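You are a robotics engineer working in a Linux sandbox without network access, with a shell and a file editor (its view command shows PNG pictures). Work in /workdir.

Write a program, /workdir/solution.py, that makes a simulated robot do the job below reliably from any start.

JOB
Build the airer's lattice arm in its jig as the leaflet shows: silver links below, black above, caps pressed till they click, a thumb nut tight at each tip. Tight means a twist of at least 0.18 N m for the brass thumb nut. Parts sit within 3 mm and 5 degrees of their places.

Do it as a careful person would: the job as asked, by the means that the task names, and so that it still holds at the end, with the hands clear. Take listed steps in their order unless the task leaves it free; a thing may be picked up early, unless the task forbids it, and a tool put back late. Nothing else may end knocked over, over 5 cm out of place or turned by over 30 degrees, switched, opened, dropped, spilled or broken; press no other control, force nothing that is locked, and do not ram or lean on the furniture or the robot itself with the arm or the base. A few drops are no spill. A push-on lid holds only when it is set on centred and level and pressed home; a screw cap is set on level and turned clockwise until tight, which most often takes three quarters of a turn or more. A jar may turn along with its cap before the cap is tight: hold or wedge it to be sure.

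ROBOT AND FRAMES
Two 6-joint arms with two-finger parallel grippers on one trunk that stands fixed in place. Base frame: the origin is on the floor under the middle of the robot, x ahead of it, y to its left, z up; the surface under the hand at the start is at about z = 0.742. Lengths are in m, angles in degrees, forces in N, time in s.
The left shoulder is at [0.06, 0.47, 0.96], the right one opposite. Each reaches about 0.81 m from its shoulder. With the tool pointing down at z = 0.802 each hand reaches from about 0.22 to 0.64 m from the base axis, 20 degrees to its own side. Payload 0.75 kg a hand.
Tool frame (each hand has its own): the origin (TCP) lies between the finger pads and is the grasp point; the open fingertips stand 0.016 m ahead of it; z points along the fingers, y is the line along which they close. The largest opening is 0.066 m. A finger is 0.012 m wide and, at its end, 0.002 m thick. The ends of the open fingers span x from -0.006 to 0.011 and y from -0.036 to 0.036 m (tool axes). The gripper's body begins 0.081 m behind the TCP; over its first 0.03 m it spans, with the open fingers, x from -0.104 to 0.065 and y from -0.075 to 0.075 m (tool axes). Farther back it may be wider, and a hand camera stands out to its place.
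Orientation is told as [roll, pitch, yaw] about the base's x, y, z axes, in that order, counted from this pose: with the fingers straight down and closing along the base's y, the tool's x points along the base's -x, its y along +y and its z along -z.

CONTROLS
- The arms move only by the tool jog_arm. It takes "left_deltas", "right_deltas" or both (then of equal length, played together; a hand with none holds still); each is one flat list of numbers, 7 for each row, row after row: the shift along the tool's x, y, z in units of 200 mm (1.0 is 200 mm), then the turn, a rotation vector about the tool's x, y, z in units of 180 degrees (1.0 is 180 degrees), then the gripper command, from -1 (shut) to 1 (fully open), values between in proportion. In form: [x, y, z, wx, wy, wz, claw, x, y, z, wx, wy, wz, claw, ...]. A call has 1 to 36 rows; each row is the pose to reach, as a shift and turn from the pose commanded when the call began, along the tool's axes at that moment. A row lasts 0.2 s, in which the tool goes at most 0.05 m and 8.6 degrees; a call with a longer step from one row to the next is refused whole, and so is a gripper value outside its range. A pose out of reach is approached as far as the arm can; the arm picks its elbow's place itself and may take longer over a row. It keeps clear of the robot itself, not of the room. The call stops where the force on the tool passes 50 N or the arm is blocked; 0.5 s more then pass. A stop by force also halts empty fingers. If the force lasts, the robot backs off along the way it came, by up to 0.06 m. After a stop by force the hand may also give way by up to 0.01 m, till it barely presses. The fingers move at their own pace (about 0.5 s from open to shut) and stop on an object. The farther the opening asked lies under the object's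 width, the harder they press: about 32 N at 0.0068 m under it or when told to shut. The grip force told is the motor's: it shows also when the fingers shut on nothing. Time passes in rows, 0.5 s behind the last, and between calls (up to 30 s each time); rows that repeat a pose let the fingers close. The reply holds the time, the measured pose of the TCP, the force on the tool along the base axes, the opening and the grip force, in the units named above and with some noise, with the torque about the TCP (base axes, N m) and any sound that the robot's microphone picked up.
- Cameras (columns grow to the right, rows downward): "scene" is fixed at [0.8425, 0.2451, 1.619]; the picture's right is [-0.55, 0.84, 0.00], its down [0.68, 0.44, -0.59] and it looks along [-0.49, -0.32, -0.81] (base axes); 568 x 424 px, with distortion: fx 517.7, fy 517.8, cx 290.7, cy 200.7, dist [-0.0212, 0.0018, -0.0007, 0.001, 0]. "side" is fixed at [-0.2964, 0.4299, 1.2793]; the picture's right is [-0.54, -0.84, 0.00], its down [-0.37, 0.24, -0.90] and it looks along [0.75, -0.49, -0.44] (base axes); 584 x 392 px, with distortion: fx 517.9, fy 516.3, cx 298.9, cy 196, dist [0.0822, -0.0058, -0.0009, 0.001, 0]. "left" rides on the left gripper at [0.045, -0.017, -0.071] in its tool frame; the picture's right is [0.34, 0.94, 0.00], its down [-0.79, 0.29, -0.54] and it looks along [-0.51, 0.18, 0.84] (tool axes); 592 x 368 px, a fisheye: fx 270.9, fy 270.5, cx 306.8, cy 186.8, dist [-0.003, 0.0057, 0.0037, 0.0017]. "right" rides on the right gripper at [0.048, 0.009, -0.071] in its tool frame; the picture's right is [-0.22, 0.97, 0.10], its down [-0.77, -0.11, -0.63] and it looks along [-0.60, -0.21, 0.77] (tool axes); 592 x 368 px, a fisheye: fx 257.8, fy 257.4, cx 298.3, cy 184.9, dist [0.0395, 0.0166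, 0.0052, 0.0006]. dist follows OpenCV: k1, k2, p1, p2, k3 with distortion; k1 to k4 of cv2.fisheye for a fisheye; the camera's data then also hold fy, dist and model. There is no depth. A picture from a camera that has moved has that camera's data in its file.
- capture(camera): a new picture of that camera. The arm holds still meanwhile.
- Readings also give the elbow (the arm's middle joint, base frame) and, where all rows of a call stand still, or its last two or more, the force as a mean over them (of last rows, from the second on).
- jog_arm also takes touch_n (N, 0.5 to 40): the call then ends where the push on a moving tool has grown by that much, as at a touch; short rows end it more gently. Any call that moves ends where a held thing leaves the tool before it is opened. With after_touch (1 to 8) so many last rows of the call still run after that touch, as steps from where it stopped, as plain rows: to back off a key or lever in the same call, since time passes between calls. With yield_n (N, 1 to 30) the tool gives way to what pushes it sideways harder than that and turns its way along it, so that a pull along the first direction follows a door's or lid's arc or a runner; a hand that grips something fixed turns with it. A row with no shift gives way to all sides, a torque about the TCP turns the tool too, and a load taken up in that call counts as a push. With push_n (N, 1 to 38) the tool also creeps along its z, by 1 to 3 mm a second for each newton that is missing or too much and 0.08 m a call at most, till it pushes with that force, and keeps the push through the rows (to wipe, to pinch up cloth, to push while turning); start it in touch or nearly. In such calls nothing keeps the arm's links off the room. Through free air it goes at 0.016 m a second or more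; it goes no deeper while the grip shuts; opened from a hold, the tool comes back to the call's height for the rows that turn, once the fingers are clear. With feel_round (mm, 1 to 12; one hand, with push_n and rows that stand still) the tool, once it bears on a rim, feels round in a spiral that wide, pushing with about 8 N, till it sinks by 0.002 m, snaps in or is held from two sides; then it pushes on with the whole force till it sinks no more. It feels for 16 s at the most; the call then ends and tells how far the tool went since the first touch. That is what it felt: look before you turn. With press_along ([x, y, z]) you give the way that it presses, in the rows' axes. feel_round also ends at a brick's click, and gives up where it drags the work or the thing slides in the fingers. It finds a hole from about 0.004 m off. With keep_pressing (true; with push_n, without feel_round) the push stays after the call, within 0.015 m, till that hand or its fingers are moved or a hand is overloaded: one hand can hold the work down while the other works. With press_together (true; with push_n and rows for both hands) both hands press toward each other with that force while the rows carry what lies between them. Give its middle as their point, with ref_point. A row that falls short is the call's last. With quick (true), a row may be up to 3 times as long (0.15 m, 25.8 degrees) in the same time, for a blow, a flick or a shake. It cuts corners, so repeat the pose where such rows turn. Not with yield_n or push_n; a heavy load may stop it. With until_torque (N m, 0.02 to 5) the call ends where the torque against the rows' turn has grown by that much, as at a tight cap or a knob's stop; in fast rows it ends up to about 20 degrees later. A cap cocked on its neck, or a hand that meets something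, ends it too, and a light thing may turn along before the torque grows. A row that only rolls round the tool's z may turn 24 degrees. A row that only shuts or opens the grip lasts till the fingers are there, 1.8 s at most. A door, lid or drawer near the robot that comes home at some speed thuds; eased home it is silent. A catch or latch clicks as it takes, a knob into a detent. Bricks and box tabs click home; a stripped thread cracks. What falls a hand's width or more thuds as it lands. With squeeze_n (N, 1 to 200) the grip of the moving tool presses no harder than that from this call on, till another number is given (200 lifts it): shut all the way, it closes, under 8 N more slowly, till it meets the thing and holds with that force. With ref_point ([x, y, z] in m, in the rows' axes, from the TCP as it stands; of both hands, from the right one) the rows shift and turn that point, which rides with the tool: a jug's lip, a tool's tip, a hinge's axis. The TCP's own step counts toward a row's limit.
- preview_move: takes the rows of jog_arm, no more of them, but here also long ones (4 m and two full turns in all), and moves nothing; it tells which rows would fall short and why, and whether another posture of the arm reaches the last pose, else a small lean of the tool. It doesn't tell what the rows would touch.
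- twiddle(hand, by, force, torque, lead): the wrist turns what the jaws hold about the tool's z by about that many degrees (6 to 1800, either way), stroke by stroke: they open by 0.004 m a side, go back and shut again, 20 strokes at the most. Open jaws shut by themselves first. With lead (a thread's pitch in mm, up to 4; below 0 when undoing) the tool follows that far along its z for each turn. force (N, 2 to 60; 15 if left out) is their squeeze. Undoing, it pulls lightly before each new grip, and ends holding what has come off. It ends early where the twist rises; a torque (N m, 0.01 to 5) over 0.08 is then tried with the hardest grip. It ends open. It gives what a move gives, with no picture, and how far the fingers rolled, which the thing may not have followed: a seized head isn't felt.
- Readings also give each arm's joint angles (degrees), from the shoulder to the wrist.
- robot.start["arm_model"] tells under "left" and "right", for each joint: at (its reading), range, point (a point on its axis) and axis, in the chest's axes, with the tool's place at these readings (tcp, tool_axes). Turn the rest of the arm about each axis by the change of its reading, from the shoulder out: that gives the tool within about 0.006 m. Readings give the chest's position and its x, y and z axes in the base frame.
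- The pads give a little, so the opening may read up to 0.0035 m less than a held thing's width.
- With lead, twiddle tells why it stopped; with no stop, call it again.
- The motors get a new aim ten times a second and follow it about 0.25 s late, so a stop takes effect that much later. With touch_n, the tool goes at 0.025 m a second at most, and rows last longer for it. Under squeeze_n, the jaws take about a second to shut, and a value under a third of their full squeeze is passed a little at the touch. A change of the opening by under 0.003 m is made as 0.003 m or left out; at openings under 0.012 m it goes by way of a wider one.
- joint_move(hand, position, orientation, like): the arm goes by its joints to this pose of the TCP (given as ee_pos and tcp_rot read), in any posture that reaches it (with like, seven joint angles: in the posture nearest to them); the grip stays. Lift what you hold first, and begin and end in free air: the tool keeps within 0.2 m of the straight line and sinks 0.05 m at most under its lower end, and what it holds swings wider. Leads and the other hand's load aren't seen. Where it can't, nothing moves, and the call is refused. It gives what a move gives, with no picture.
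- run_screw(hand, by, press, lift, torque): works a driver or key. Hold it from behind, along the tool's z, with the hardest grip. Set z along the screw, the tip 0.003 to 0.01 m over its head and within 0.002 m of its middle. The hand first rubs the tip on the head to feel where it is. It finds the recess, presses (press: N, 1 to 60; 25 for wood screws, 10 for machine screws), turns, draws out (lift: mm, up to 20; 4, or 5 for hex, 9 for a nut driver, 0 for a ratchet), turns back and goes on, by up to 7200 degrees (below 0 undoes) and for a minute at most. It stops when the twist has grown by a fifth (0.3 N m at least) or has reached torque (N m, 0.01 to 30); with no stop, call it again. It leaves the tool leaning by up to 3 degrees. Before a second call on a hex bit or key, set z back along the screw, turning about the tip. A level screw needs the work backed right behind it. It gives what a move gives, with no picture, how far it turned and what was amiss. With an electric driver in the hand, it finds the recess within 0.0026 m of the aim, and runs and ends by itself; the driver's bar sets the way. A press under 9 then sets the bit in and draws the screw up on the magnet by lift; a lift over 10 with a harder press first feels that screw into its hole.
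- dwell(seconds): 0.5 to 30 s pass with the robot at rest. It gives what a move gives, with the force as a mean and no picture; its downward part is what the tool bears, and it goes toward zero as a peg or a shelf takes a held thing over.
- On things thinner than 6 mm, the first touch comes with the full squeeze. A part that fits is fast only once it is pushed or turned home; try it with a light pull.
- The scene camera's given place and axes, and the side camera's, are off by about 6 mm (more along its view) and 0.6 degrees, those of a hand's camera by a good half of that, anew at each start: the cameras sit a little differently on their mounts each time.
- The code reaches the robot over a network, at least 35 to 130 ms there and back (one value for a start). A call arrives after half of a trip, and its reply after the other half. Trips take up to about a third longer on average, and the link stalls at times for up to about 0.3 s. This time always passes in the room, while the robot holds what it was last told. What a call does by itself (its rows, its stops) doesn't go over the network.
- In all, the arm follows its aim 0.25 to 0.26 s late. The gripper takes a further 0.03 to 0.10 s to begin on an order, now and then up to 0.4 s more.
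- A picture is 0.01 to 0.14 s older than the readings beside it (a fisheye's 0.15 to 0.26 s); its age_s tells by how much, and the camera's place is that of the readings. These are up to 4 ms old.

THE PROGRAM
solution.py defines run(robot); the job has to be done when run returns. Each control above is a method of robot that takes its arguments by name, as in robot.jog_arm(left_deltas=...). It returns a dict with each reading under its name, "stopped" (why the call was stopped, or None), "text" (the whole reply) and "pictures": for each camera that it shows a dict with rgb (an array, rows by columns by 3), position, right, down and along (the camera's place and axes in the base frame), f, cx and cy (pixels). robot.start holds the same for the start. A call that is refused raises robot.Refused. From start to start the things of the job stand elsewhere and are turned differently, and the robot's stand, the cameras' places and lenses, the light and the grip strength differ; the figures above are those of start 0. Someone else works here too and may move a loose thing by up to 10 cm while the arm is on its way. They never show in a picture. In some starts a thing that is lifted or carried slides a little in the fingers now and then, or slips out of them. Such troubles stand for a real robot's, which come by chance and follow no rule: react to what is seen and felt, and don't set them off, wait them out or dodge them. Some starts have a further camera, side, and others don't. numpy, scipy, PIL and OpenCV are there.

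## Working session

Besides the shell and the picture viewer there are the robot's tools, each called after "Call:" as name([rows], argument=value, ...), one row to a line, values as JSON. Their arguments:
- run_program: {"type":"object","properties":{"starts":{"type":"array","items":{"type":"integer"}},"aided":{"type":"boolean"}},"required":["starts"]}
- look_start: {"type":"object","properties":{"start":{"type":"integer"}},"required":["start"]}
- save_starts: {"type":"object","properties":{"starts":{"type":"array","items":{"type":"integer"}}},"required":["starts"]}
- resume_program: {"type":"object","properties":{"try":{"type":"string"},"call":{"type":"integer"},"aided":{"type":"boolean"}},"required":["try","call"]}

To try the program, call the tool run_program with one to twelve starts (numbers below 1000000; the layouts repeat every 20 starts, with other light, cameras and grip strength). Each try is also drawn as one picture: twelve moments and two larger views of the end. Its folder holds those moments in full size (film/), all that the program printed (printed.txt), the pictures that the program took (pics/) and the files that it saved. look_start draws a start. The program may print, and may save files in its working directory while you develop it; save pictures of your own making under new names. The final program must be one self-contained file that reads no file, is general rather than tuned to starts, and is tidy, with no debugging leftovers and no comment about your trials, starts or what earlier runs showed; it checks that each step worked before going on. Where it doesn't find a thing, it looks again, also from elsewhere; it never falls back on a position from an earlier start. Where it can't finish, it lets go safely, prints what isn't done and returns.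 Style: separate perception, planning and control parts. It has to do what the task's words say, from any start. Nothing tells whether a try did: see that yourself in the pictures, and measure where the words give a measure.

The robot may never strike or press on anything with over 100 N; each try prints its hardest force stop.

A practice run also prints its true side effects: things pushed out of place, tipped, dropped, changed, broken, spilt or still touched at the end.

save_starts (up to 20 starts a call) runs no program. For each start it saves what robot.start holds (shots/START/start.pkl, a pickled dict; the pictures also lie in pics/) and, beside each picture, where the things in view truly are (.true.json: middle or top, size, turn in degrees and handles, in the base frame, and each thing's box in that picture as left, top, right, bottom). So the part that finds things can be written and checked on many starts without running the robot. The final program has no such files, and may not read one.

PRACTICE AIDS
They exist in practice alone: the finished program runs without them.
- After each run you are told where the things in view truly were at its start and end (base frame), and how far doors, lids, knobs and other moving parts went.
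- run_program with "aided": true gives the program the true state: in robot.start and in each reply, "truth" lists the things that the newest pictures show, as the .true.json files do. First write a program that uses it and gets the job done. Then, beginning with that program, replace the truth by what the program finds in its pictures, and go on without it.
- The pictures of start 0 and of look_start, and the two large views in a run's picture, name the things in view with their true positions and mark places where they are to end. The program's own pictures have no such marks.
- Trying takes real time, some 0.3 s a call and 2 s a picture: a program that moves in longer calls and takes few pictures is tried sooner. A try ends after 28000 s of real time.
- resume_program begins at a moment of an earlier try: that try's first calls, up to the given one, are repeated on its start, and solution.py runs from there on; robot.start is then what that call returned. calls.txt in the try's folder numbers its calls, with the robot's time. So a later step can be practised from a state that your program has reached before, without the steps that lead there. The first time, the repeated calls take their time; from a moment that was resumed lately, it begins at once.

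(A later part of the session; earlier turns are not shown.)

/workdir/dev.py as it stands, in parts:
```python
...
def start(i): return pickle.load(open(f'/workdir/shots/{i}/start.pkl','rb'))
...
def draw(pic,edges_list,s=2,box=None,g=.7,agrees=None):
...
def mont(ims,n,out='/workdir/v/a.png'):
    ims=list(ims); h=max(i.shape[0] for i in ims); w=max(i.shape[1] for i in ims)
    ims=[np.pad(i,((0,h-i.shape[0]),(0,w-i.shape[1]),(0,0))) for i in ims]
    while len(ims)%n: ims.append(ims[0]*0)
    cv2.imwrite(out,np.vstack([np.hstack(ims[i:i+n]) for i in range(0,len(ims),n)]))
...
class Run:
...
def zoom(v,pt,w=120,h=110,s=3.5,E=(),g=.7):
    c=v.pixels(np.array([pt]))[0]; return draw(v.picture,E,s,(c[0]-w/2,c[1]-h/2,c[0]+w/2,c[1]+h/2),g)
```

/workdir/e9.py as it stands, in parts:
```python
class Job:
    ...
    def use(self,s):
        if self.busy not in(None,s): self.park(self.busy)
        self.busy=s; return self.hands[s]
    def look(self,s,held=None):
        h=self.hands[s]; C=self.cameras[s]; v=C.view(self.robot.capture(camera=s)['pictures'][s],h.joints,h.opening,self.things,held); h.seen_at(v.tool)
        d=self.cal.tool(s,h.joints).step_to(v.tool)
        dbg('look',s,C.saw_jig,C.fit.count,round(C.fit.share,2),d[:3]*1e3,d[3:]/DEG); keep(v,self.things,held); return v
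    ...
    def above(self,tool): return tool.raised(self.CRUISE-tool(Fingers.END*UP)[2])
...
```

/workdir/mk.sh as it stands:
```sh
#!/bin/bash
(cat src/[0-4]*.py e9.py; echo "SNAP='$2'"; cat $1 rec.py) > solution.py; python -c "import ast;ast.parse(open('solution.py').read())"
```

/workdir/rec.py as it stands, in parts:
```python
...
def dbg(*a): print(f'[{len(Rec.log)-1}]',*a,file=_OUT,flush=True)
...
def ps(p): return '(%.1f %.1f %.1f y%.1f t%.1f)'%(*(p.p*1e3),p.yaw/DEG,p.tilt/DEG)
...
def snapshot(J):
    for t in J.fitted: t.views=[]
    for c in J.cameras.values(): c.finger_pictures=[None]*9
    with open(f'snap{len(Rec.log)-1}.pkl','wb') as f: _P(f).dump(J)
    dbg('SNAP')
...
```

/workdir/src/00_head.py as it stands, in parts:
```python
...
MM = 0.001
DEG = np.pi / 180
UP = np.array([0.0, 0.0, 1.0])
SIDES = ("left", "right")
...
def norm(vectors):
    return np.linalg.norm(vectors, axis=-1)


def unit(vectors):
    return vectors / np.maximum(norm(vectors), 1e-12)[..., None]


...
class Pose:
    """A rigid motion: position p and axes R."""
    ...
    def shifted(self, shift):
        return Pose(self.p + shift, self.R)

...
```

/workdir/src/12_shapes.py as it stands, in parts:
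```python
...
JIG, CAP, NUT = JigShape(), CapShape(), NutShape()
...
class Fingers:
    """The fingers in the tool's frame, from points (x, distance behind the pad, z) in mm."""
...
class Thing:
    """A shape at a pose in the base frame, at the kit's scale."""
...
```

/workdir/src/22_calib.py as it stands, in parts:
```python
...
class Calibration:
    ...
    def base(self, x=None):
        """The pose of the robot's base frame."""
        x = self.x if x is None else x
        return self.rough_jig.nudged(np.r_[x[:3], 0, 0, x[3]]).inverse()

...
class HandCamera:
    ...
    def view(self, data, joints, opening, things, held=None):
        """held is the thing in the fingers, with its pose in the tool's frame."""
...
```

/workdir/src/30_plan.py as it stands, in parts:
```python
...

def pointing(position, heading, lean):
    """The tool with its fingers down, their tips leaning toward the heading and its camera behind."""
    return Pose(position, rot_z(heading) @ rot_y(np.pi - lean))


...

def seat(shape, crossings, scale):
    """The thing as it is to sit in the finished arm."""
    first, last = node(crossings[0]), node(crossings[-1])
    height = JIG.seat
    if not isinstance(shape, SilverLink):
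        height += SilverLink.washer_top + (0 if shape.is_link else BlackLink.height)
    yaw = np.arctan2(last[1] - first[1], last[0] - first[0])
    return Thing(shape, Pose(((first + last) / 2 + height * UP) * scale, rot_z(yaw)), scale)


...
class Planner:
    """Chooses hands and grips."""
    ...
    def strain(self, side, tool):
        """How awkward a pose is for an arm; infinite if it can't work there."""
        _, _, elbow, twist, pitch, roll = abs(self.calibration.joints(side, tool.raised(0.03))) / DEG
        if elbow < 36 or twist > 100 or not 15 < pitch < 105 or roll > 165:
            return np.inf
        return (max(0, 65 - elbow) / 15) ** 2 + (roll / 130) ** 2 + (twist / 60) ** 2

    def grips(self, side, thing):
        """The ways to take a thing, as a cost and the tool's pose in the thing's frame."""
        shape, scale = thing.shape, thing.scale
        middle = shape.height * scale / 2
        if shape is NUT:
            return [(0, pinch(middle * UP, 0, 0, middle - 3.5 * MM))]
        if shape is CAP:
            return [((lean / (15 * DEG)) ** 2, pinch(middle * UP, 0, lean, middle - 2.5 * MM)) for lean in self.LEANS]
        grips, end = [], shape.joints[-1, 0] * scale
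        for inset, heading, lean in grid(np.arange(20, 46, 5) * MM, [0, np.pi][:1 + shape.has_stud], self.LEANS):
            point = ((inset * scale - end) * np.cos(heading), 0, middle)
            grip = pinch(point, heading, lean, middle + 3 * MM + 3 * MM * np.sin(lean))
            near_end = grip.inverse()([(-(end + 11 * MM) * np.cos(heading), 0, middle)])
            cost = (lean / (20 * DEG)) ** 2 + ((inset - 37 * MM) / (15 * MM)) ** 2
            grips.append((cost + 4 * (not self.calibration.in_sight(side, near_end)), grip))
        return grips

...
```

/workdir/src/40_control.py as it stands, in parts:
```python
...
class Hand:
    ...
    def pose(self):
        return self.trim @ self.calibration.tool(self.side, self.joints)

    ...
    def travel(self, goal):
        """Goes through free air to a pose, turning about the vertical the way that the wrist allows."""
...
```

```bash
cd /workdir; grep "turn" runs/016_start0/dev.txt | sed -n '52,64p;112,130p' | cut -c1-150; grep turn runs/016_start0/dev.txt | awk '{print $5}' | sort -n | uniq -c | awk '{printf "%s ",$2}'; grep -c TEXT runs/016_start0/dev.txt; grep look runs/016_start0/dev.txt | cut -c1-100
```

```text
[175] turn 160 lag 0.36 [-1.15 -0.07 -1.09] [ 0.13  0.14 -0.07] [-0.5  1.2 -0.1] [0.21 0.1  0.03] 21.8
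[176] turn 200 lag 0.63 [-0.31 -0.42 -0.09] [-0.07 -0.01 -0.27] [-0.4  1.8  4.4] [-0.2  -0.13  0.05] 21.8
[177] turn 239 lag 0.76 [-0.72 -0.2  -0.15] [-0.04  0.12 -0.24] [ 5.9 -5.1 -2.4] [ 0.04  0.03 -0.02] 21.8
[178] turn 280 lag 0.74 [ 0.37 -0.31 -0.33] [-0.1   0.07 -0.04] [ 7.3 -5.2 -1. ] [0.07 0.16 0.04] 21.8
[179] turn 320 lag 0.59 [-0.11  0.05  0.08] [-0.19  0.11  0.23] [ 5.9 -4.4  8.7] [0.16 0.22 0.12] 21.8
[191] turn 20 lag 0.33 [ 0.04 -0.13  0.39] [ 0.25 -0.04 -0.17] [-4.4  2.9  0.2] [ 0.01 -0.07  0.02] 21.8
[192] turn 40 lag 0.49 [ 0.18 -0.18 -0.1 ] [-0.09  0.06 -0.03] [-2.5  1.9  1.7] [0.09 0.13 0.05] 21.8
[193] turn 59 lag 0.81 [ 0.6  -0.26 -0.34] [ 0.    0.19 -0.25] [-5.   4.4  0.7] [0.02 0.07 0.04] 21.8
[194] turn 80 lag 0.59 [0.33 0.13 0.19] [-0.15  0.03  0.15] [-6.   4.1  1.3] [-0.02 -0.01  0.01] 21.8
[195] turn 100 lag 0.48 [ 0.4  -0.24 -1.35] [-0.12  0.04  0.19] [-8.8  6.2 -1.5] [ 0.   -0.11  0.08] 21.8
[196] turn 119 lag 1.36 [ 0.48 -0.46 -0.08] [-0.15 -0.24 -0.92] [-10.4   7.3   1.7] [-0.08 -0.15  0.21] 21.7
[197] turn 140 lag 2.55 [ 0.53 -0.94  0.18] [-0.09 -0.26 -2.03] [-7.6  5.8  0.6] [-0.06 -0.02  0.54] 21.9
[247] turn 40 lag 0.26 [-0.41  0.61  0.16] [ 0.02 -0.16 -0.03] [ 8.4  4.8 -1.4] [-0.04  0.23  0.01] 23.1
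[358] turn 40 lag 0.29 [-0.04 -0.1  -0.53] [ 0.15  0.11 -0.31] [-7.  -5.3  2.7] [ 0.15 -0.1   0.05] 21.8
[359] turn 80 lag 0.56 [ 0.26  0.3  -0.5 ] [ 0.07 -0.09 -0.32] [-3.3 -3.8  2. ] [-0.03 -0.15  0.07] 21.8
[360] turn 119 lag 0.08 [ 0.58  0.5  -0.35] [ 0.22 -0.16  0.2 ] [-6.  -5.6  3.4] [-0.05  0.09 -0.04] 21.8
[361] turn 160 lag 0.15 [-0.23  0.4  -0.46] [ 0.18 -0.07  0.02] [-3.1 -1.5  2.5] [-0.15  0.26 -0.02] 21.8
[362] turn 200 lag 0.24 [ 0.08  0.07 -0.27] [-0.03 -0.06  0.02] [1.1 0.5 6.1] [0.05 0.05 0.01] 21.8
[363] turn 239 lag 0.36 [ 0.85 -0.14 -0.4 ] [-0.   -0.03 -0.19] [ 3.6  2.7 -3.4] [ 0.06 -0.04  0.02] 21.8
[364] turn 280 lag 0.34 [ 0.8  -0.02 -0.32] [-0.17  0.1  -0.01] [ 3.7  3.3 -4. ] [ 0.17 -0.14  0.03] 21.8
[365] turn 320 lag 0.15 [-0.08 -0.3  -0.36] [ 0.01 -0.05  0.13] [1.4 1.9 3.5] [ 0.03 -0.05  0.03] 21.8
[373] turn 20 lag 0.00 [ 0.79  0.34 -0.37] [ 0.23 -0.03 -0.18] [-7.2 -6.3  0.8] [ 0.18 -0.06  0.03] 21.8
[374] turn 40 lag 0.60 [ 0.35 -0.11  0.06] [-0.08  0.04 -0.54] [-6.5 -4.2  3.8] [-0.13  0.06  0.08] 21.8
[375] turn 59 lag 0.06 [ 0.43  0.04 -0.22] [0.09 0.01 0.11] [-7.7 -5.4  3.2] [ 0.15 -0.09  0.03] 21.8
[376] turn 80 lag 0.23 [ 0.77 -0.01 -0.04] [ 0.08 -0.04 -0.14] [-6.9 -5.1  1.7] [ 0.21 -0.16  0.05] 21.8
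[377] turn 100 lag 1.04 [ 0.97 -0.02 -0.28] [ 0.05  0.04 -0.97] [-7.9 -4.7  2.5] [0.09 0.03 0.26] 21.8
[378] turn 119 lag 2.13 [ 0.89 -0.1  -0.36] [ 0.24 -0.   -2.01] [-4.5 -3.7  1.3] [-0.04  0.09  0.51] 21.9
0.00 0.01 0.06 0.07 0.08 0.09 0.11 0.12 0.14 0.15 0.17 0.18 0.19 0.20 0.21 0.22 0.23 0.24 0.25 0.26 0.27 0.28 0.29 0.30 0.31 0.32 0.33 0.34 0.35 0.36 0.37 0.38 0.39 0.40 0.42 0.43 0.44 0.47 0.48 0.49 0.50 0.51 0.52 0.54 0.55 0.56 0.57 0.59 0.60 0.62 0.63 0.64 0.65 0.66 0.67 0.68 0.69 0.71 0.73 0.74 0.76 0.77 0.81 0.82 0.85 0.89 0.91 1.04 1.36 2.13 2.55 0
[3] look left True 106 0.98 [ 0.39  0.25 -0.09] [ 0.12 -0.02  0.06]
[11] look left False 106 0.98 [-0.  0.  0.] [0. 0. 0.]
[15] look left True 123 1.0 [-0.12 -0.02  0.05] [ 0.03  0.   -0.  ]
[35] look left True 104 0.98 [-0.33 -0.13  0.03] [-0.02  0.04 -0.04]
[39] look left True 76 0.92 [0.01 0.57 0.28] [ 0.02  0.05 -0.11]
[72] look left True 79 0.91 [0.01 0.35 0.05] [ 0.02  0.01 -0.03]
[86] look left True 76 0.89 [-0.19  0.41  0.15] [ 0.03  0.04 -0.02]
[100] look left True 74 0.9 [-0.36  0.52  0.25] [0.05 0.06 0.01]
[118] look left True 74 0.9 [-0.4   0.57  0.05] [0.09 0.04 0.07]
[144] look left True 76 0.9 [-0.49  0.53  0.31] [ 0.02  0.11 -0.08]
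[164] look left True 76 0.92 [-0.68  0.5   0.05] [0.05 0.09 0.03]
[183] look left True 73 0.91 [-0.46  0.57  0.26] [ 0.05  0.08 -0.01]
[202] look left True 98 0.96 [-1.3   0.49 -0.04] [0.06 0.19 0.  ]
[205] look right True 211 0.95 [ 0.1   0.05 -0.11] [-0.07  0.05  0.08]
[220] look right True 56 0.82 [ 0.29 -0.22 -0.04] [-0.06  0.02 -0.04]
[224] look right True 70 0.93 [-0.65  0.45  0.05] [0.05 0.08 0.15]
[233] look right True 55 0.89 [-0.8   0.4   0.02] [0.02 0.08 0.17]
[237] look right True 79 0.95 [0.17 0.51 0.29] [ 0.07  0.01 -0.11]
[258] look right True 75 0.9 [-0.06  0.09  0.35] [-0.04  0.03 -0.12]
[279] look right True 82 0.98 [-0.15  0.19 -0.  ] [0.11 0.03 0.15]
[298] look right True 78 0.94 [-0.01  0.28  0.36] [ 0.03  0.03 -0.1 ]
[319] look right True 80 0.98 [0.16 0.04 0.22] [-0.03 -0.   -0.1 ]
[336] look right True 71 0.87 [ 0.16 -0.29  0.12] [-0.17 -0.02 -0.21]
[351] look right True 76 0.94 [-0.13  0.13  0.47] [ 0.01  0.05 -0.09]
[369] look right True 79 0.99 [-0.55 -0.02  0.2 ] [0.14 0.1  0.26]
[383] look right True 141 0.95 [-0.68 -0.7  -0.21] [-0.08  0.12  0.09]
```

```bash
cd /workdir && cat > t16.py <<'E'
from dev import *
R=Run('016_start0')
ims=[]
for i in (39,183,202,237,369,383):
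    v=R[i]; ims.append(draw(v.picture,[],.85))
R2=Run('013_start0')
for i in (39,85,205):
    v=R2[i]; ims.append(draw(v.picture,[],.85))
mont(ims,3)
E
python t16.py
```

```text
(no output)
```

View /workdir/v/a.png

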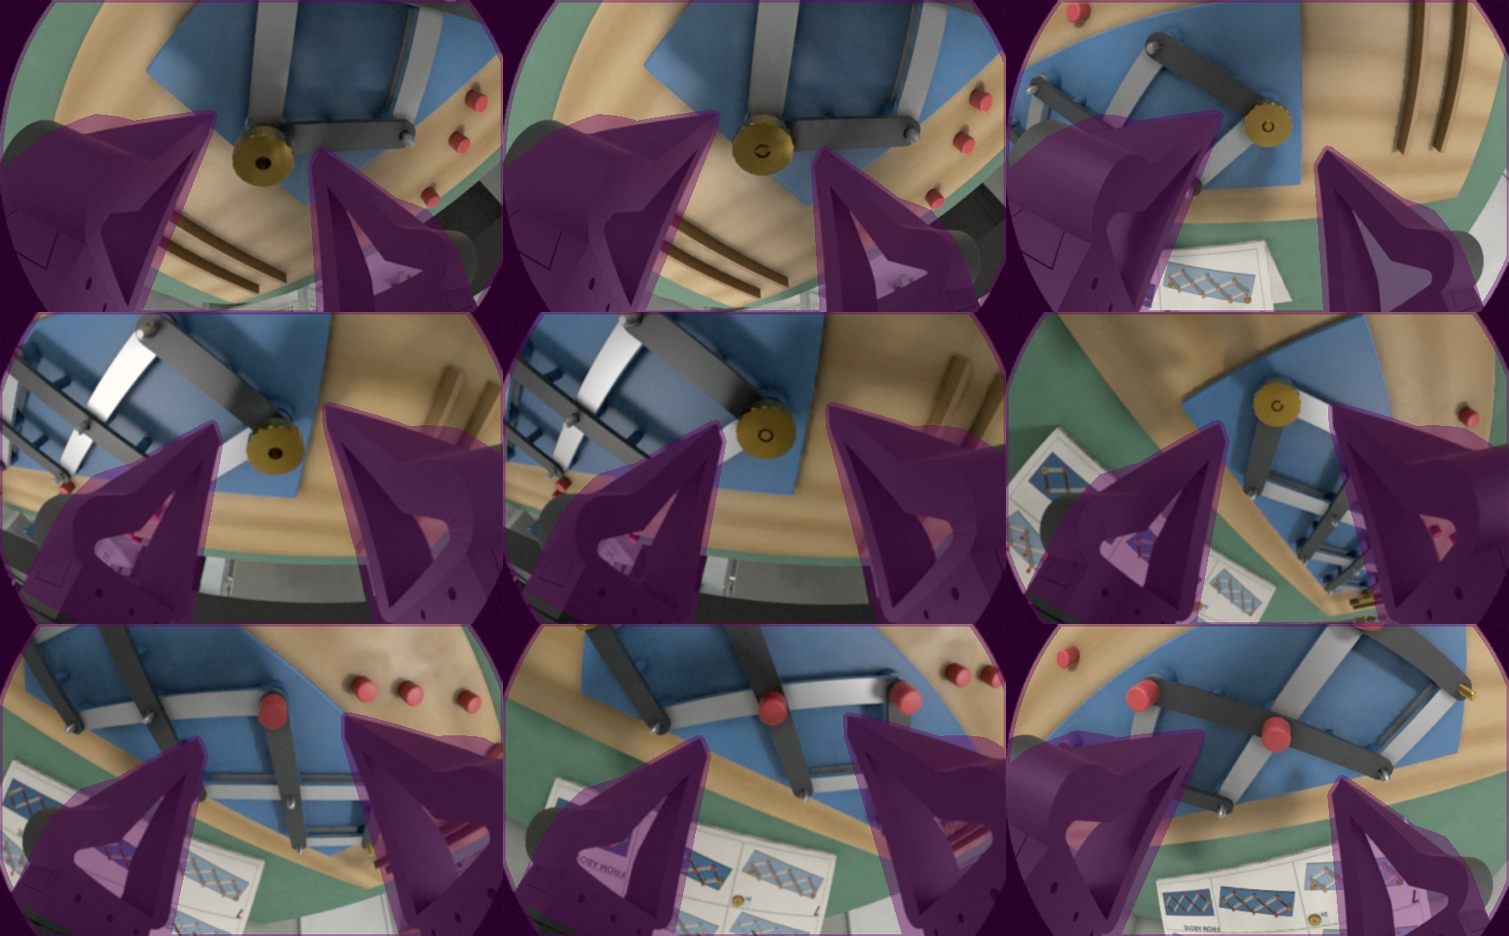

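```bash
cd /workdir; python - <<'E'
p='src/30_plan.py'; s=open(p).read()
s=s.replace('''    def grips(self, side, thing):''','''    def viewpoints(self, thing, side, taken):
        """The hand and pose for a close look at a thing from another side than the views taken."""
        point, length = thing.middle, thing.pose.R[:, 0]
        options = []
        for hand, heading, lean in itertools.product(SIDES, np.arange(0, 360, 20) * DEG, self.LEANS[::2]):
            tool = above(pointing(point, heading, lean) @ Pose((-0.008, 0, -0.085 if thing.shape.is_link else -0.06)), 1)
            ray = unit(point - tool(self.calibration.mounts[hand].p))
            apart = min((norm(ray - unit(point - view.camera.p)) for view in taken), default=norm(ray + UP))
            cost = self.strain(hand, tool) + (hand != side) - 8 * min(apart, 0.8)
            options.append((cost + 5 * abs(ray @ length) * thing.shape.is_link, hand, tool))
        cost, hand, tool = min(options, key=lambda option: option[0])
        return (hand, tool) if cost < np.inf else None

    def grips(self, side, thing):''')
s=s.replace('''def seat(shape''','''def above(tool, along=0):
    """The tool drawn up till its fingertips clear all that is on the bench, straight up or along its axis."""
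    way = -tool.R[:, 2] if along else UP
    return tool.shifted(way * max(0, CRUISE - tool(Fingers.END * UP)[2]) / way[2])


def seat(shape''')
s=s.replace('''def pointing(position''','''CRUISE = 52 * MM


def pointing(position''')
open(p,'w').write(s)
E
cat > e12.py <<'E'
def run(robot):
    J=Job(robot); P=Planner(J.cal); T=robot.start['truth']; T=T['things'] if isinstance(T,dict) else T
    for t in T:
        if t['tilt']>10:
            sh=CAP if 'cap' in t['name'] else NUT; th=Thing(sh,Pose(J.cal.base()(t['centre'])-UP*sh.height/2),J.cal.scale); dbg('ODD',t,ps(th.pose)); V=[]
            for k in range(3):
                s,tool=P.viewpoints(th,J.busy,V); J.use(s).travel(tool); V.append(J.look(s)); dbg(unit(th.middle-V[-1].camera.p))
    snapshot(J)
E
./mk.sh e12.py x
```

```text
(no output)
```

Call:
run_program(starts=[11,12,13,15,35], aided=true)

```text
start 11: the program ran to its end; ended at 99 s after 36 calls; force stops 0; side effects: none; picture: runs/017_start11/film.png
truly, at the start (base frame, m): long silver link middle [0.452, 0.222, 0.777], turned 87.0 degrees; long silver link middle [0.405, 0.217, 0.777], turned 89.0 degrees; short silver link middle [0.373, 0.227, 0.778], turned 88.0 degrees; short silver link middle [0.34, 0.223, 0.778], turned 84.0 degrees; long black link middle [0.448, -0.387, 0.772], turned 75.0 degrees; long black link middle [0.408, -0.383, 0.772], turned -108.0 degrees; short black link middle [0.361, -0.382, 0.772], turned -88.0 degrees; short black link middle [0.308, -0.378, 0.772], turned 98.0 degrees; red pivot cap middle [0.279, -0.009, 0.763], turned 169.0 degrees; red pivot cap middle [0.301, -0.024, 0.763], turned -132.0 degrees; red pivot cap middle [0.266, -0.108, 0.751], turned -1.0 degrees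; red pivot cap middle [0.259, -0.143, 0.751], turned 83.0 degrees; red pivot cap middle [0.337, -0.001, 0.763], turned 67.0 degrees; red pivot cap middle [0.342, -0.034, 0.763], turned 8.0 degrees; brass thumb nut middle [0.271, 0.128, 0.756], turned 148.0 degrees; red pivot cap middle [0.345, -0.078, 0.763], turned 65.0 degrees
truly, at the end (base frame, m): long silver link middle [0.452, 0.222, 0.777], turned 87.0 degrees; long silver link middle [0.405, 0.217, 0.777], turned 89.0 degrees; short silver link middle [0.373, 0.227, 0.778], turned 88.0 degrees; short silver link middle [0.34, 0.223, 0.778], turned 84.0 degrees; long black link middle [0.448, -0.387, 0.772], turned 75.0 degrees; long black link middle [0.408, -0.383, 0.772], turned -108.0 degrees; short black link middle [0.361, -0.382, 0.772], turned -88.0 degrees; short black link middle [0.308, -0.378, 0.772], turned 98.0 degrees; red pivot cap middle [0.279, -0.009, 0.763], turned 169.0 degrees; red pivot cap middle [0.301, -0.024, 0.763], turned -132.0 degrees; red pivot cap middle [0.266, -0.108, 0.751], turned -1.0 degrees; red pivot cap middle [0.259, -0.143, 0.751], turned 83.0 degrees; red pivot cap middle [0.337, -0.001, 0.763], turned 67.0 degrees; red pivot cap middle [0.342, -0.034, 0.763], turned 8.0 degrees; brass thumb nut middle [0.271, 0.128, 0.756], turned 148.0 degrees; red pivot cap middle [0.345, -0.078, 0.763], turned 65.0 degrees

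start 12: the program ran to its end; ended at 100 s after 36 calls; force stops 0; side effects: none; picture: runs/017_start12/film.png
truly, at the start (base frame, m): long silver link middle [0.453, 0.332, 0.774], turned 97.0 degrees; long silver link middle [0.395, 0.327, 0.774], turned -89.0 degrees; short silver link middle [0.348, 0.322, 0.776], turned -65.0 degrees; short silver link middle [0.3, 0.317, 0.776], turned 96.0 degrees; long black link middle [0.503, -0.288, 0.769], turned -93.0 degrees; long black link middle [0.455, -0.294, 0.769], turned 100.0 degrees; short black link middle [0.414, -0.296, 0.769], turned 84.0 degrees; short black link middle [0.366, -0.299, 0.769], turned -81.0 degrees; red pivot cap middle [0.267, 0.066, 0.75], turned 94.0 degrees; red pivot cap middle [0.305, 0.068, 0.76], turned 90.0 degrees; red pivot cap middle [0.274, -0.055, 0.749], turned 74.0 degrees; red pivot cap middle [0.348, -0.114, 0.76], turned 135.0 degrees; red pivot cap middle [0.335, 0.118, 0.76], turned -163.0 degrees; red pivot cap middle [0.329, 0.045, 0.76], turned 28.0 degrees; brass thumb nut middle [0.323, 0.18, 0.76], turned -173.0 degrees; red pivot cap middle [0.34, -0.001, 0.76], turned 118.0 degrees
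truly, at the end (base frame, m): long silver link middle [0.453, 0.332, 0.774], turned 97.0 degrees; long silver link middle [0.395, 0.327, 0.774], turned -89.0 degrees; short silver link middle [0.348, 0.322, 0.776], turned -65.0 degrees; short silver link middle [0.3, 0.317, 0.776], turned 96.0 degrees; long black link middle [0.503, -0.288, 0.769], turned -93.0 degrees; long black link middle [0.455, -0.294, 0.769], turned 100.0 degrees; short black link middle [0.414, -0.296, 0.769], turned 84.0 degrees; short black link middle [0.366, -0.299, 0.769], turned -81.0 degrees; red pivot cap middle [0.267, 0.066, 0.75], turned 94.0 degrees; red pivot cap middle [0.305, 0.068, 0.76], turned 90.0 degrees; red pivot cap middle [0.274, -0.055, 0.749], turned 74.0 degrees; red pivot cap middle [0.348, -0.114, 0.76], turned 135.0 degrees; red pivot cap middle [0.335, 0.118, 0.76], turned -163.0 degrees; red pivot cap middle [0.329, 0.045, 0.76], turned 28.0 degrees; brass thumb nut middle [0.323, 0.18, 0.76], turned -173.0 degrees; red pivot cap middle [0.34, -0.001, 0.76], turned 118.0 degrees

start 13: the program ran to its end; ended at 105 s after 37 calls; force stops 0; side effects: none; picture: runs/017_start13/film.png
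truly, at the start (base frame, m): long silver link middle [0.534, 0.262, 0.773], turned 91.0 degrees; long silver link middle [0.454, 0.276, 0.773], turned -100.0 degrees; short silver link middle [0.421, 0.268, 0.774], turned 80.0 degrees; short silver link middle [0.371, 0.279, 0.774], turned 85.0 degrees; long black link middle [0.464, -0.324, 0.768], turned 75.0 degrees; long black link middle [0.416, -0.324, 0.768], turned 70.0 degrees; short black link middle [0.369, -0.316, 0.768], turned 71.0 degrees; short black link middle [0.321, -0.313, 0.768], turned 72.0 degrees; red pivot cap middle [0.333, 0.091, 0.758], turned -153.0 degrees; red pivot cap middle [0.312, -0.003, 0.758], turned -14.0 degrees; red pivot cap middle [0.314, -0.103, 0.758], turned -122.0 degrees; red pivot cap middle [0.272, -0.173, 0.747], turned -97.0 degrees; red pivot cap middle [0.379, 0.125, 0.758], turned 47.0 degrees; red pivot cap middle [0.366, -0.001, 0.758], turned -78.0 degrees; brass thumb nut middle [0.382, 0.164, 0.758], turned 148.0 degrees; red pivot cap middle [0.373, -0.047, 0.758], turned -68.0 degrees
truly, at the end (base frame, m): long silver link middle [0.534, 0.262, 0.773], turned 91.0 degrees; long silver link middle [0.454, 0.276, 0.773], turned -100.0 degrees; short silver link middle [0.421, 0.268, 0.774], turned 80.0 degrees; short silver link middle [0.371, 0.279, 0.774], turned 85.0 degrees; long black link middle [0.464, -0.324, 0.768], turned 75.0 degrees; long black link middle [0.416, -0.324, 0.768], turned 70.0 degrees; short black link middle [0.369, -0.316, 0.768], turned 71.0 degrees; short black link middle [0.321, -0.313, 0.768], turned 72.0 degrees; red pivot cap middle [0.333, 0.091, 0.758], turned -153.0 degrees; red pivot cap middle [0.312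, -0.003, 0.758], turned -14.0 degrees; red pivot cap middle [0.314, -0.103, 0.758], turned -122.0 degrees; red pivot cap middle [0.272, -0.173, 0.747], turned -97.0 degrees; red pivot cap middle [0.379, 0.125, 0.758], turned 47.0 degrees; red pivot cap middle [0.366, -0.001, 0.758], turned -78.0 degrees; brass thumb nut middle [0.382, 0.164, 0.758], turned 148.0 degrees; red pivot cap middle [0.373, -0.047, 0.758], turned -68.0 degrees

start 15: the program ran to its end; ended at 104 s after 37 calls; force stops 0; side effects: none; picture: runs/017_start15/film.png
truly, at the start (base frame, m): long silver link middle [0.49, 0.295, 0.764], turned 83.0 degrees; long silver link middle [0.451, 0.284, 0.764], turned 82.0 degrees; short silver link middle [0.4, 0.296, 0.765], turned 77.0 degrees; short silver link middle [0.334, 0.3, 0.765], turned 72.0 degrees; long black link middle [0.484, -0.307, 0.758], turned -81.0 degrees; long black link middle [0.438, -0.308, 0.758], turned 92.0 degrees; short black link middle [0.39, -0.313, 0.758], turned -75.0 degrees; short black link middle [0.343, -0.313, 0.758], turned -59.0 degrees; red pivot cap middle [0.287, 0.126, 0.738], turned -127.0 degrees; red pivot cap middle [0.292, 0.011, 0.738], turned 139.0 degrees; red pivot cap middle [0.323, -0.062, 0.75], turned 117.0 degrees; red pivot cap middle [0.27, -0.166, 0.738], turned -69.0 degrees; red pivot cap middle [0.341, 0.101, 0.75], turned -136.0 degrees; red pivot cap middle [0.358, -0.001, 0.75], turned -61.0 degrees; brass thumb nut middle [0.333, 0.214, 0.749], turned 70.0 degrees; red pivot cap middle [0.359, -0.06, 0.75], turned 84.0 degrees
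truly, at the end (base frame, m): long silver link middle [0.49, 0.295, 0.764], turned 83.0 degrees; long silver link middle [0.451, 0.284, 0.764], turned 82.0 degrees; short silver link middle [0.4, 0.296, 0.765], turned 77.0 degrees; short silver link middle [0.334, 0.3, 0.765], turned 72.0 degrees; long black link middle [0.484, -0.307, 0.758], turned -81.0 degrees; long black link middle [0.438, -0.308, 0.758], turned 92.0 degrees; short black link middle [0.39, -0.313, 0.758], turned -75.0 degrees; short black link middle [0.343, -0.313, 0.758], turned -59.0 degrees; red pivot cap middle [0.287, 0.126, 0.738], turned -127.0 degrees; red pivot cap middle [0.292, 0.011, 0.738], turned 139.0 degrees; red pivot cap middle [0.323, -0.062, 0.75], turned 117.0 degrees; red pivot cap middle [0.27, -0.166, 0.738], turned -69.0 degrees; red pivot cap middle [0.341, 0.101, 0.75], turned -136.0 degrees; red pivot cap middle [0.358, -0.001, 0.75], turned -61.0 degrees; brass thumb nut middle [0.333, 0.214, 0.749], turned 70.0 degrees; red pivot cap middle [0.359, -0.06, 0.75], turned 84.0 degrees

start 35: the program ran to its end; ended at 106 s after 37 calls; force stops 0; side effects: none; picture: runs/017_start35/film.png
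truly, at the start (base frame, m): long silver link middle [0.49, 0.295, 0.764], turned 83.0 degrees; long silver link middle [0.451, 0.284, 0.764], turned 82.0 degrees; short silver link middle [0.4, 0.296, 0.765], turned 77.0 degrees; short silver link middle [0.334, 0.3, 0.765], turned 72.0 degrees; long black link middle [0.484, -0.307, 0.758], turned -81.0 degrees; long black link middle [0.438, -0.308, 0.758], turned 92.0 degrees; short black link middle [0.39, -0.313, 0.758], turned -75.0 degrees; short black link middle [0.343, -0.313, 0.758], turned -59.0 degrees; red pivot cap middle [0.287, 0.126, 0.738], turned -127.0 degrees; red pivot cap middle [0.292, 0.011, 0.738], turned 139.0 degrees; red pivot cap middle [0.323, -0.062, 0.75], turned 117.0 degrees; red pivot cap middle [0.253, -0.154, 0.739], turned -128.0 degrees; red pivot cap middle [0.341, 0.101, 0.75], turned -136.0 degrees; red pivot cap middle [0.358, -0.001, 0.75], turned -61.0 degrees; brass thumb nut middle [0.333, 0.214, 0.749], turned 70.0 degrees; red pivot cap middle [0.359, -0.06, 0.75], turned 84.0 degrees
truly, at the end (base frame, m): long silver link middle [0.49, 0.295, 0.764], turned 83.0 degrees; long silver link middle [0.451, 0.284, 0.764], turned 82.0 degrees; short silver link middle [0.4, 0.296, 0.765], turned 77.0 degrees; short silver link middle [0.334, 0.3, 0.765], turned 72.0 degrees; long black link middle [0.484, -0.307, 0.758], turned -81.0 degrees; long black link middle [0.438, -0.308, 0.758], turned 92.0 degrees; short black link middle [0.39, -0.313, 0.758], turned -75.0 degrees; short black link middle [0.343, -0.313, 0.758], turned -59.0 degrees; red pivot cap middle [0.287, 0.126, 0.738], turned -127.0 degrees; red pivot cap middle [0.292, 0.011, 0.738],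 turned 139.0 degrees; red pivot cap middle [0.323, -0.062, 0.75], turned 117.0 degrees; red pivot cap middle [0.253, -0.154, 0.739], turned -128.0 degrees; red pivot cap middle [0.341, 0.101, 0.75], turned -136.0 degrees; red pivot cap middle [0.358, -0.001, 0.75], turned -61.0 degrees; brass thumb nut middle [0.333, 0.214, 0.749], turned 70.0 degrees; red pivot cap middle [0.359, -0.06, 0.75], turned 84.0 degrees
```

```bash
cd /workdir; for s in 11 12 13 15 35; do grep -A7 ODD runs/017_start$s/dev.txt | cut -c1-200 | grep -v SNAP; done; cat > t16.py <<'E'
from dev import *
import re
ims=[]
for s in (11,12,13,15,35):
    R=Run(f'017_start{s}'); l=[l for l in open(f'runs/017_start{s}/dev.txt') if 'ODD' in l][0]
    p=np.array([float(x) for x in re.search(r'\((\S+) (\S+) (\S+) y',l).groups()])*MM+.006*UP
    ims.append([zoom(R[i],p,80,80,3.6) for i in sorted(R.K)[-3:]])
mont([r[k] for k in range(3) for r in ims],5)
E
python t16.py
```

```text
[29] ODD {'name': 'brass thumb nut', 'centre': [0.271, 0.128, 0.756], 'size': [0.023, 0.023, 0.011], 'yaw': 148.0, 'tilt': 50, 'foot_top_z': [0.742, 0.769]} (-171.6 199.0 -14.8 y0.0 t0.0)
[31] look right True 114 0.79 [-0.22  0.11  0.02] [0.05 0.04 0.04]
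[31] [ 0.22  0.71 -0.67]
[34] look left True 212 0.9 [ 0.46  0.08 -0.08] [0.06 0.08 0.09]
[34] [ 0.3  -0.37 -0.88]
[36] look left True 81 1.0 [-0.23  0.26 -0.27] [ 0.07  0.04 -0.04]
[36] [-0.55 -0.29 -0.78]
[29] ODD {'name': 'red pivot cap', 'centre': [0.267, 0.066, 0.75], 'size': [0.016, 0.016, 0.014], 'yaw': 94.0, 'tilt': 87, 'foot_top_z': [0.739, 0.76]} (-181.6 66.5 -18.8 y0.0 t0.0)
[31] look right True 202 0.8 [ 0.38 -0.1   0.03] [ 0.05  0.04 -0.07]
[31] [ 0.45  0.56 -0.69]
[34] look left True 270 0.78 [ 0.23  0.08 -0.15] [0.06 0.09 0.01]
[34] [ 0.24 -0.19 -0.95]
[36] look left False 270 0.78 [ 0. -0.  0.] [-0.  0. -0.]
[36] [-0.59 -0.13 -0.8 ]
[29] ODD {'name': 'red pivot cap', 'centre': [0.272, -0.173, 0.747], 'size': [0.015, 0.015, 0.013], 'yaw': -97.0, 'tilt': 88, 'foot_top_z': [0.737, 0.757]} (-183.8 -160.8 -18.7 y0.0 t0.0)
[32] look left True 115 0.79 [-0.05 -0.03 -0.08] [-0.    0.04 -0.  ]
[32] [ 0.42 -0.59 -0.69]
[35] look right True 299 0.9 [ 0.42 -0.16 -0.03] [-0.03  0.08 -0.08]
[35] [ 0.3   0.32 -0.9 ]
[37] look right False 299 0.9 [0. 0. 0.] [-0. -0. -0.]
[37] [-0.5   0.3  -0.81]
[29] ODD {'name': 'red pivot cap', 'centre': [0.27, -0.166, 0.738], 'size': [0.016, 0.016, 0.014], 'yaw': -69.0, 'tilt': 180, 'foot_top_z': [0.731, 0.745]} (-196.6 -156.2 -19.4 y0.0 t0.0)
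[32] look left True 127 0.77 [ 0.02 -0.04 -0.03] [-0.01  0.02 -0.01]
[32] [ 0.2  -0.69 -0.7 ]
[35] look right True 287 0.95 [ 0.56 -0.23 -0.04] [-0.06  0.07 -0.09]
[35] [ 0.19  0.18 -0.97]
[37] look right False 287 0.95 [0. 0. 0.] [ 0.  0. -0.]
[37] [-0.61  0.32 -0.73]
[29] ODD {'name': 'red pivot cap', 'centre': [0.253, -0.154, 0.739], 'size': [0.016, 0.016, 0.014], 'yaw': -128.0, 'tilt': 87, 'foot_top_z': [0.728, 0.75]} (-213.5 -144.6 -18.3 y0.0 t0.0)
[32] look left True 124 0.76 [ 0.03 -0.02  0.02] [-0.    0.04  0.  ]
[32] [ 0.17 -0.68 -0.71]
[35] look right True 287 0.91 [ 0.59 -0.15 -0.02] [-0.05  0.06 -0.1 ]
[35] [ 0.21  0.16 -0.96]
[37] look right False 287 0.91 [-0.  0. -0.] [ 0.  0. -0.]
[37] [-0.61  0.34 -0.72]
```

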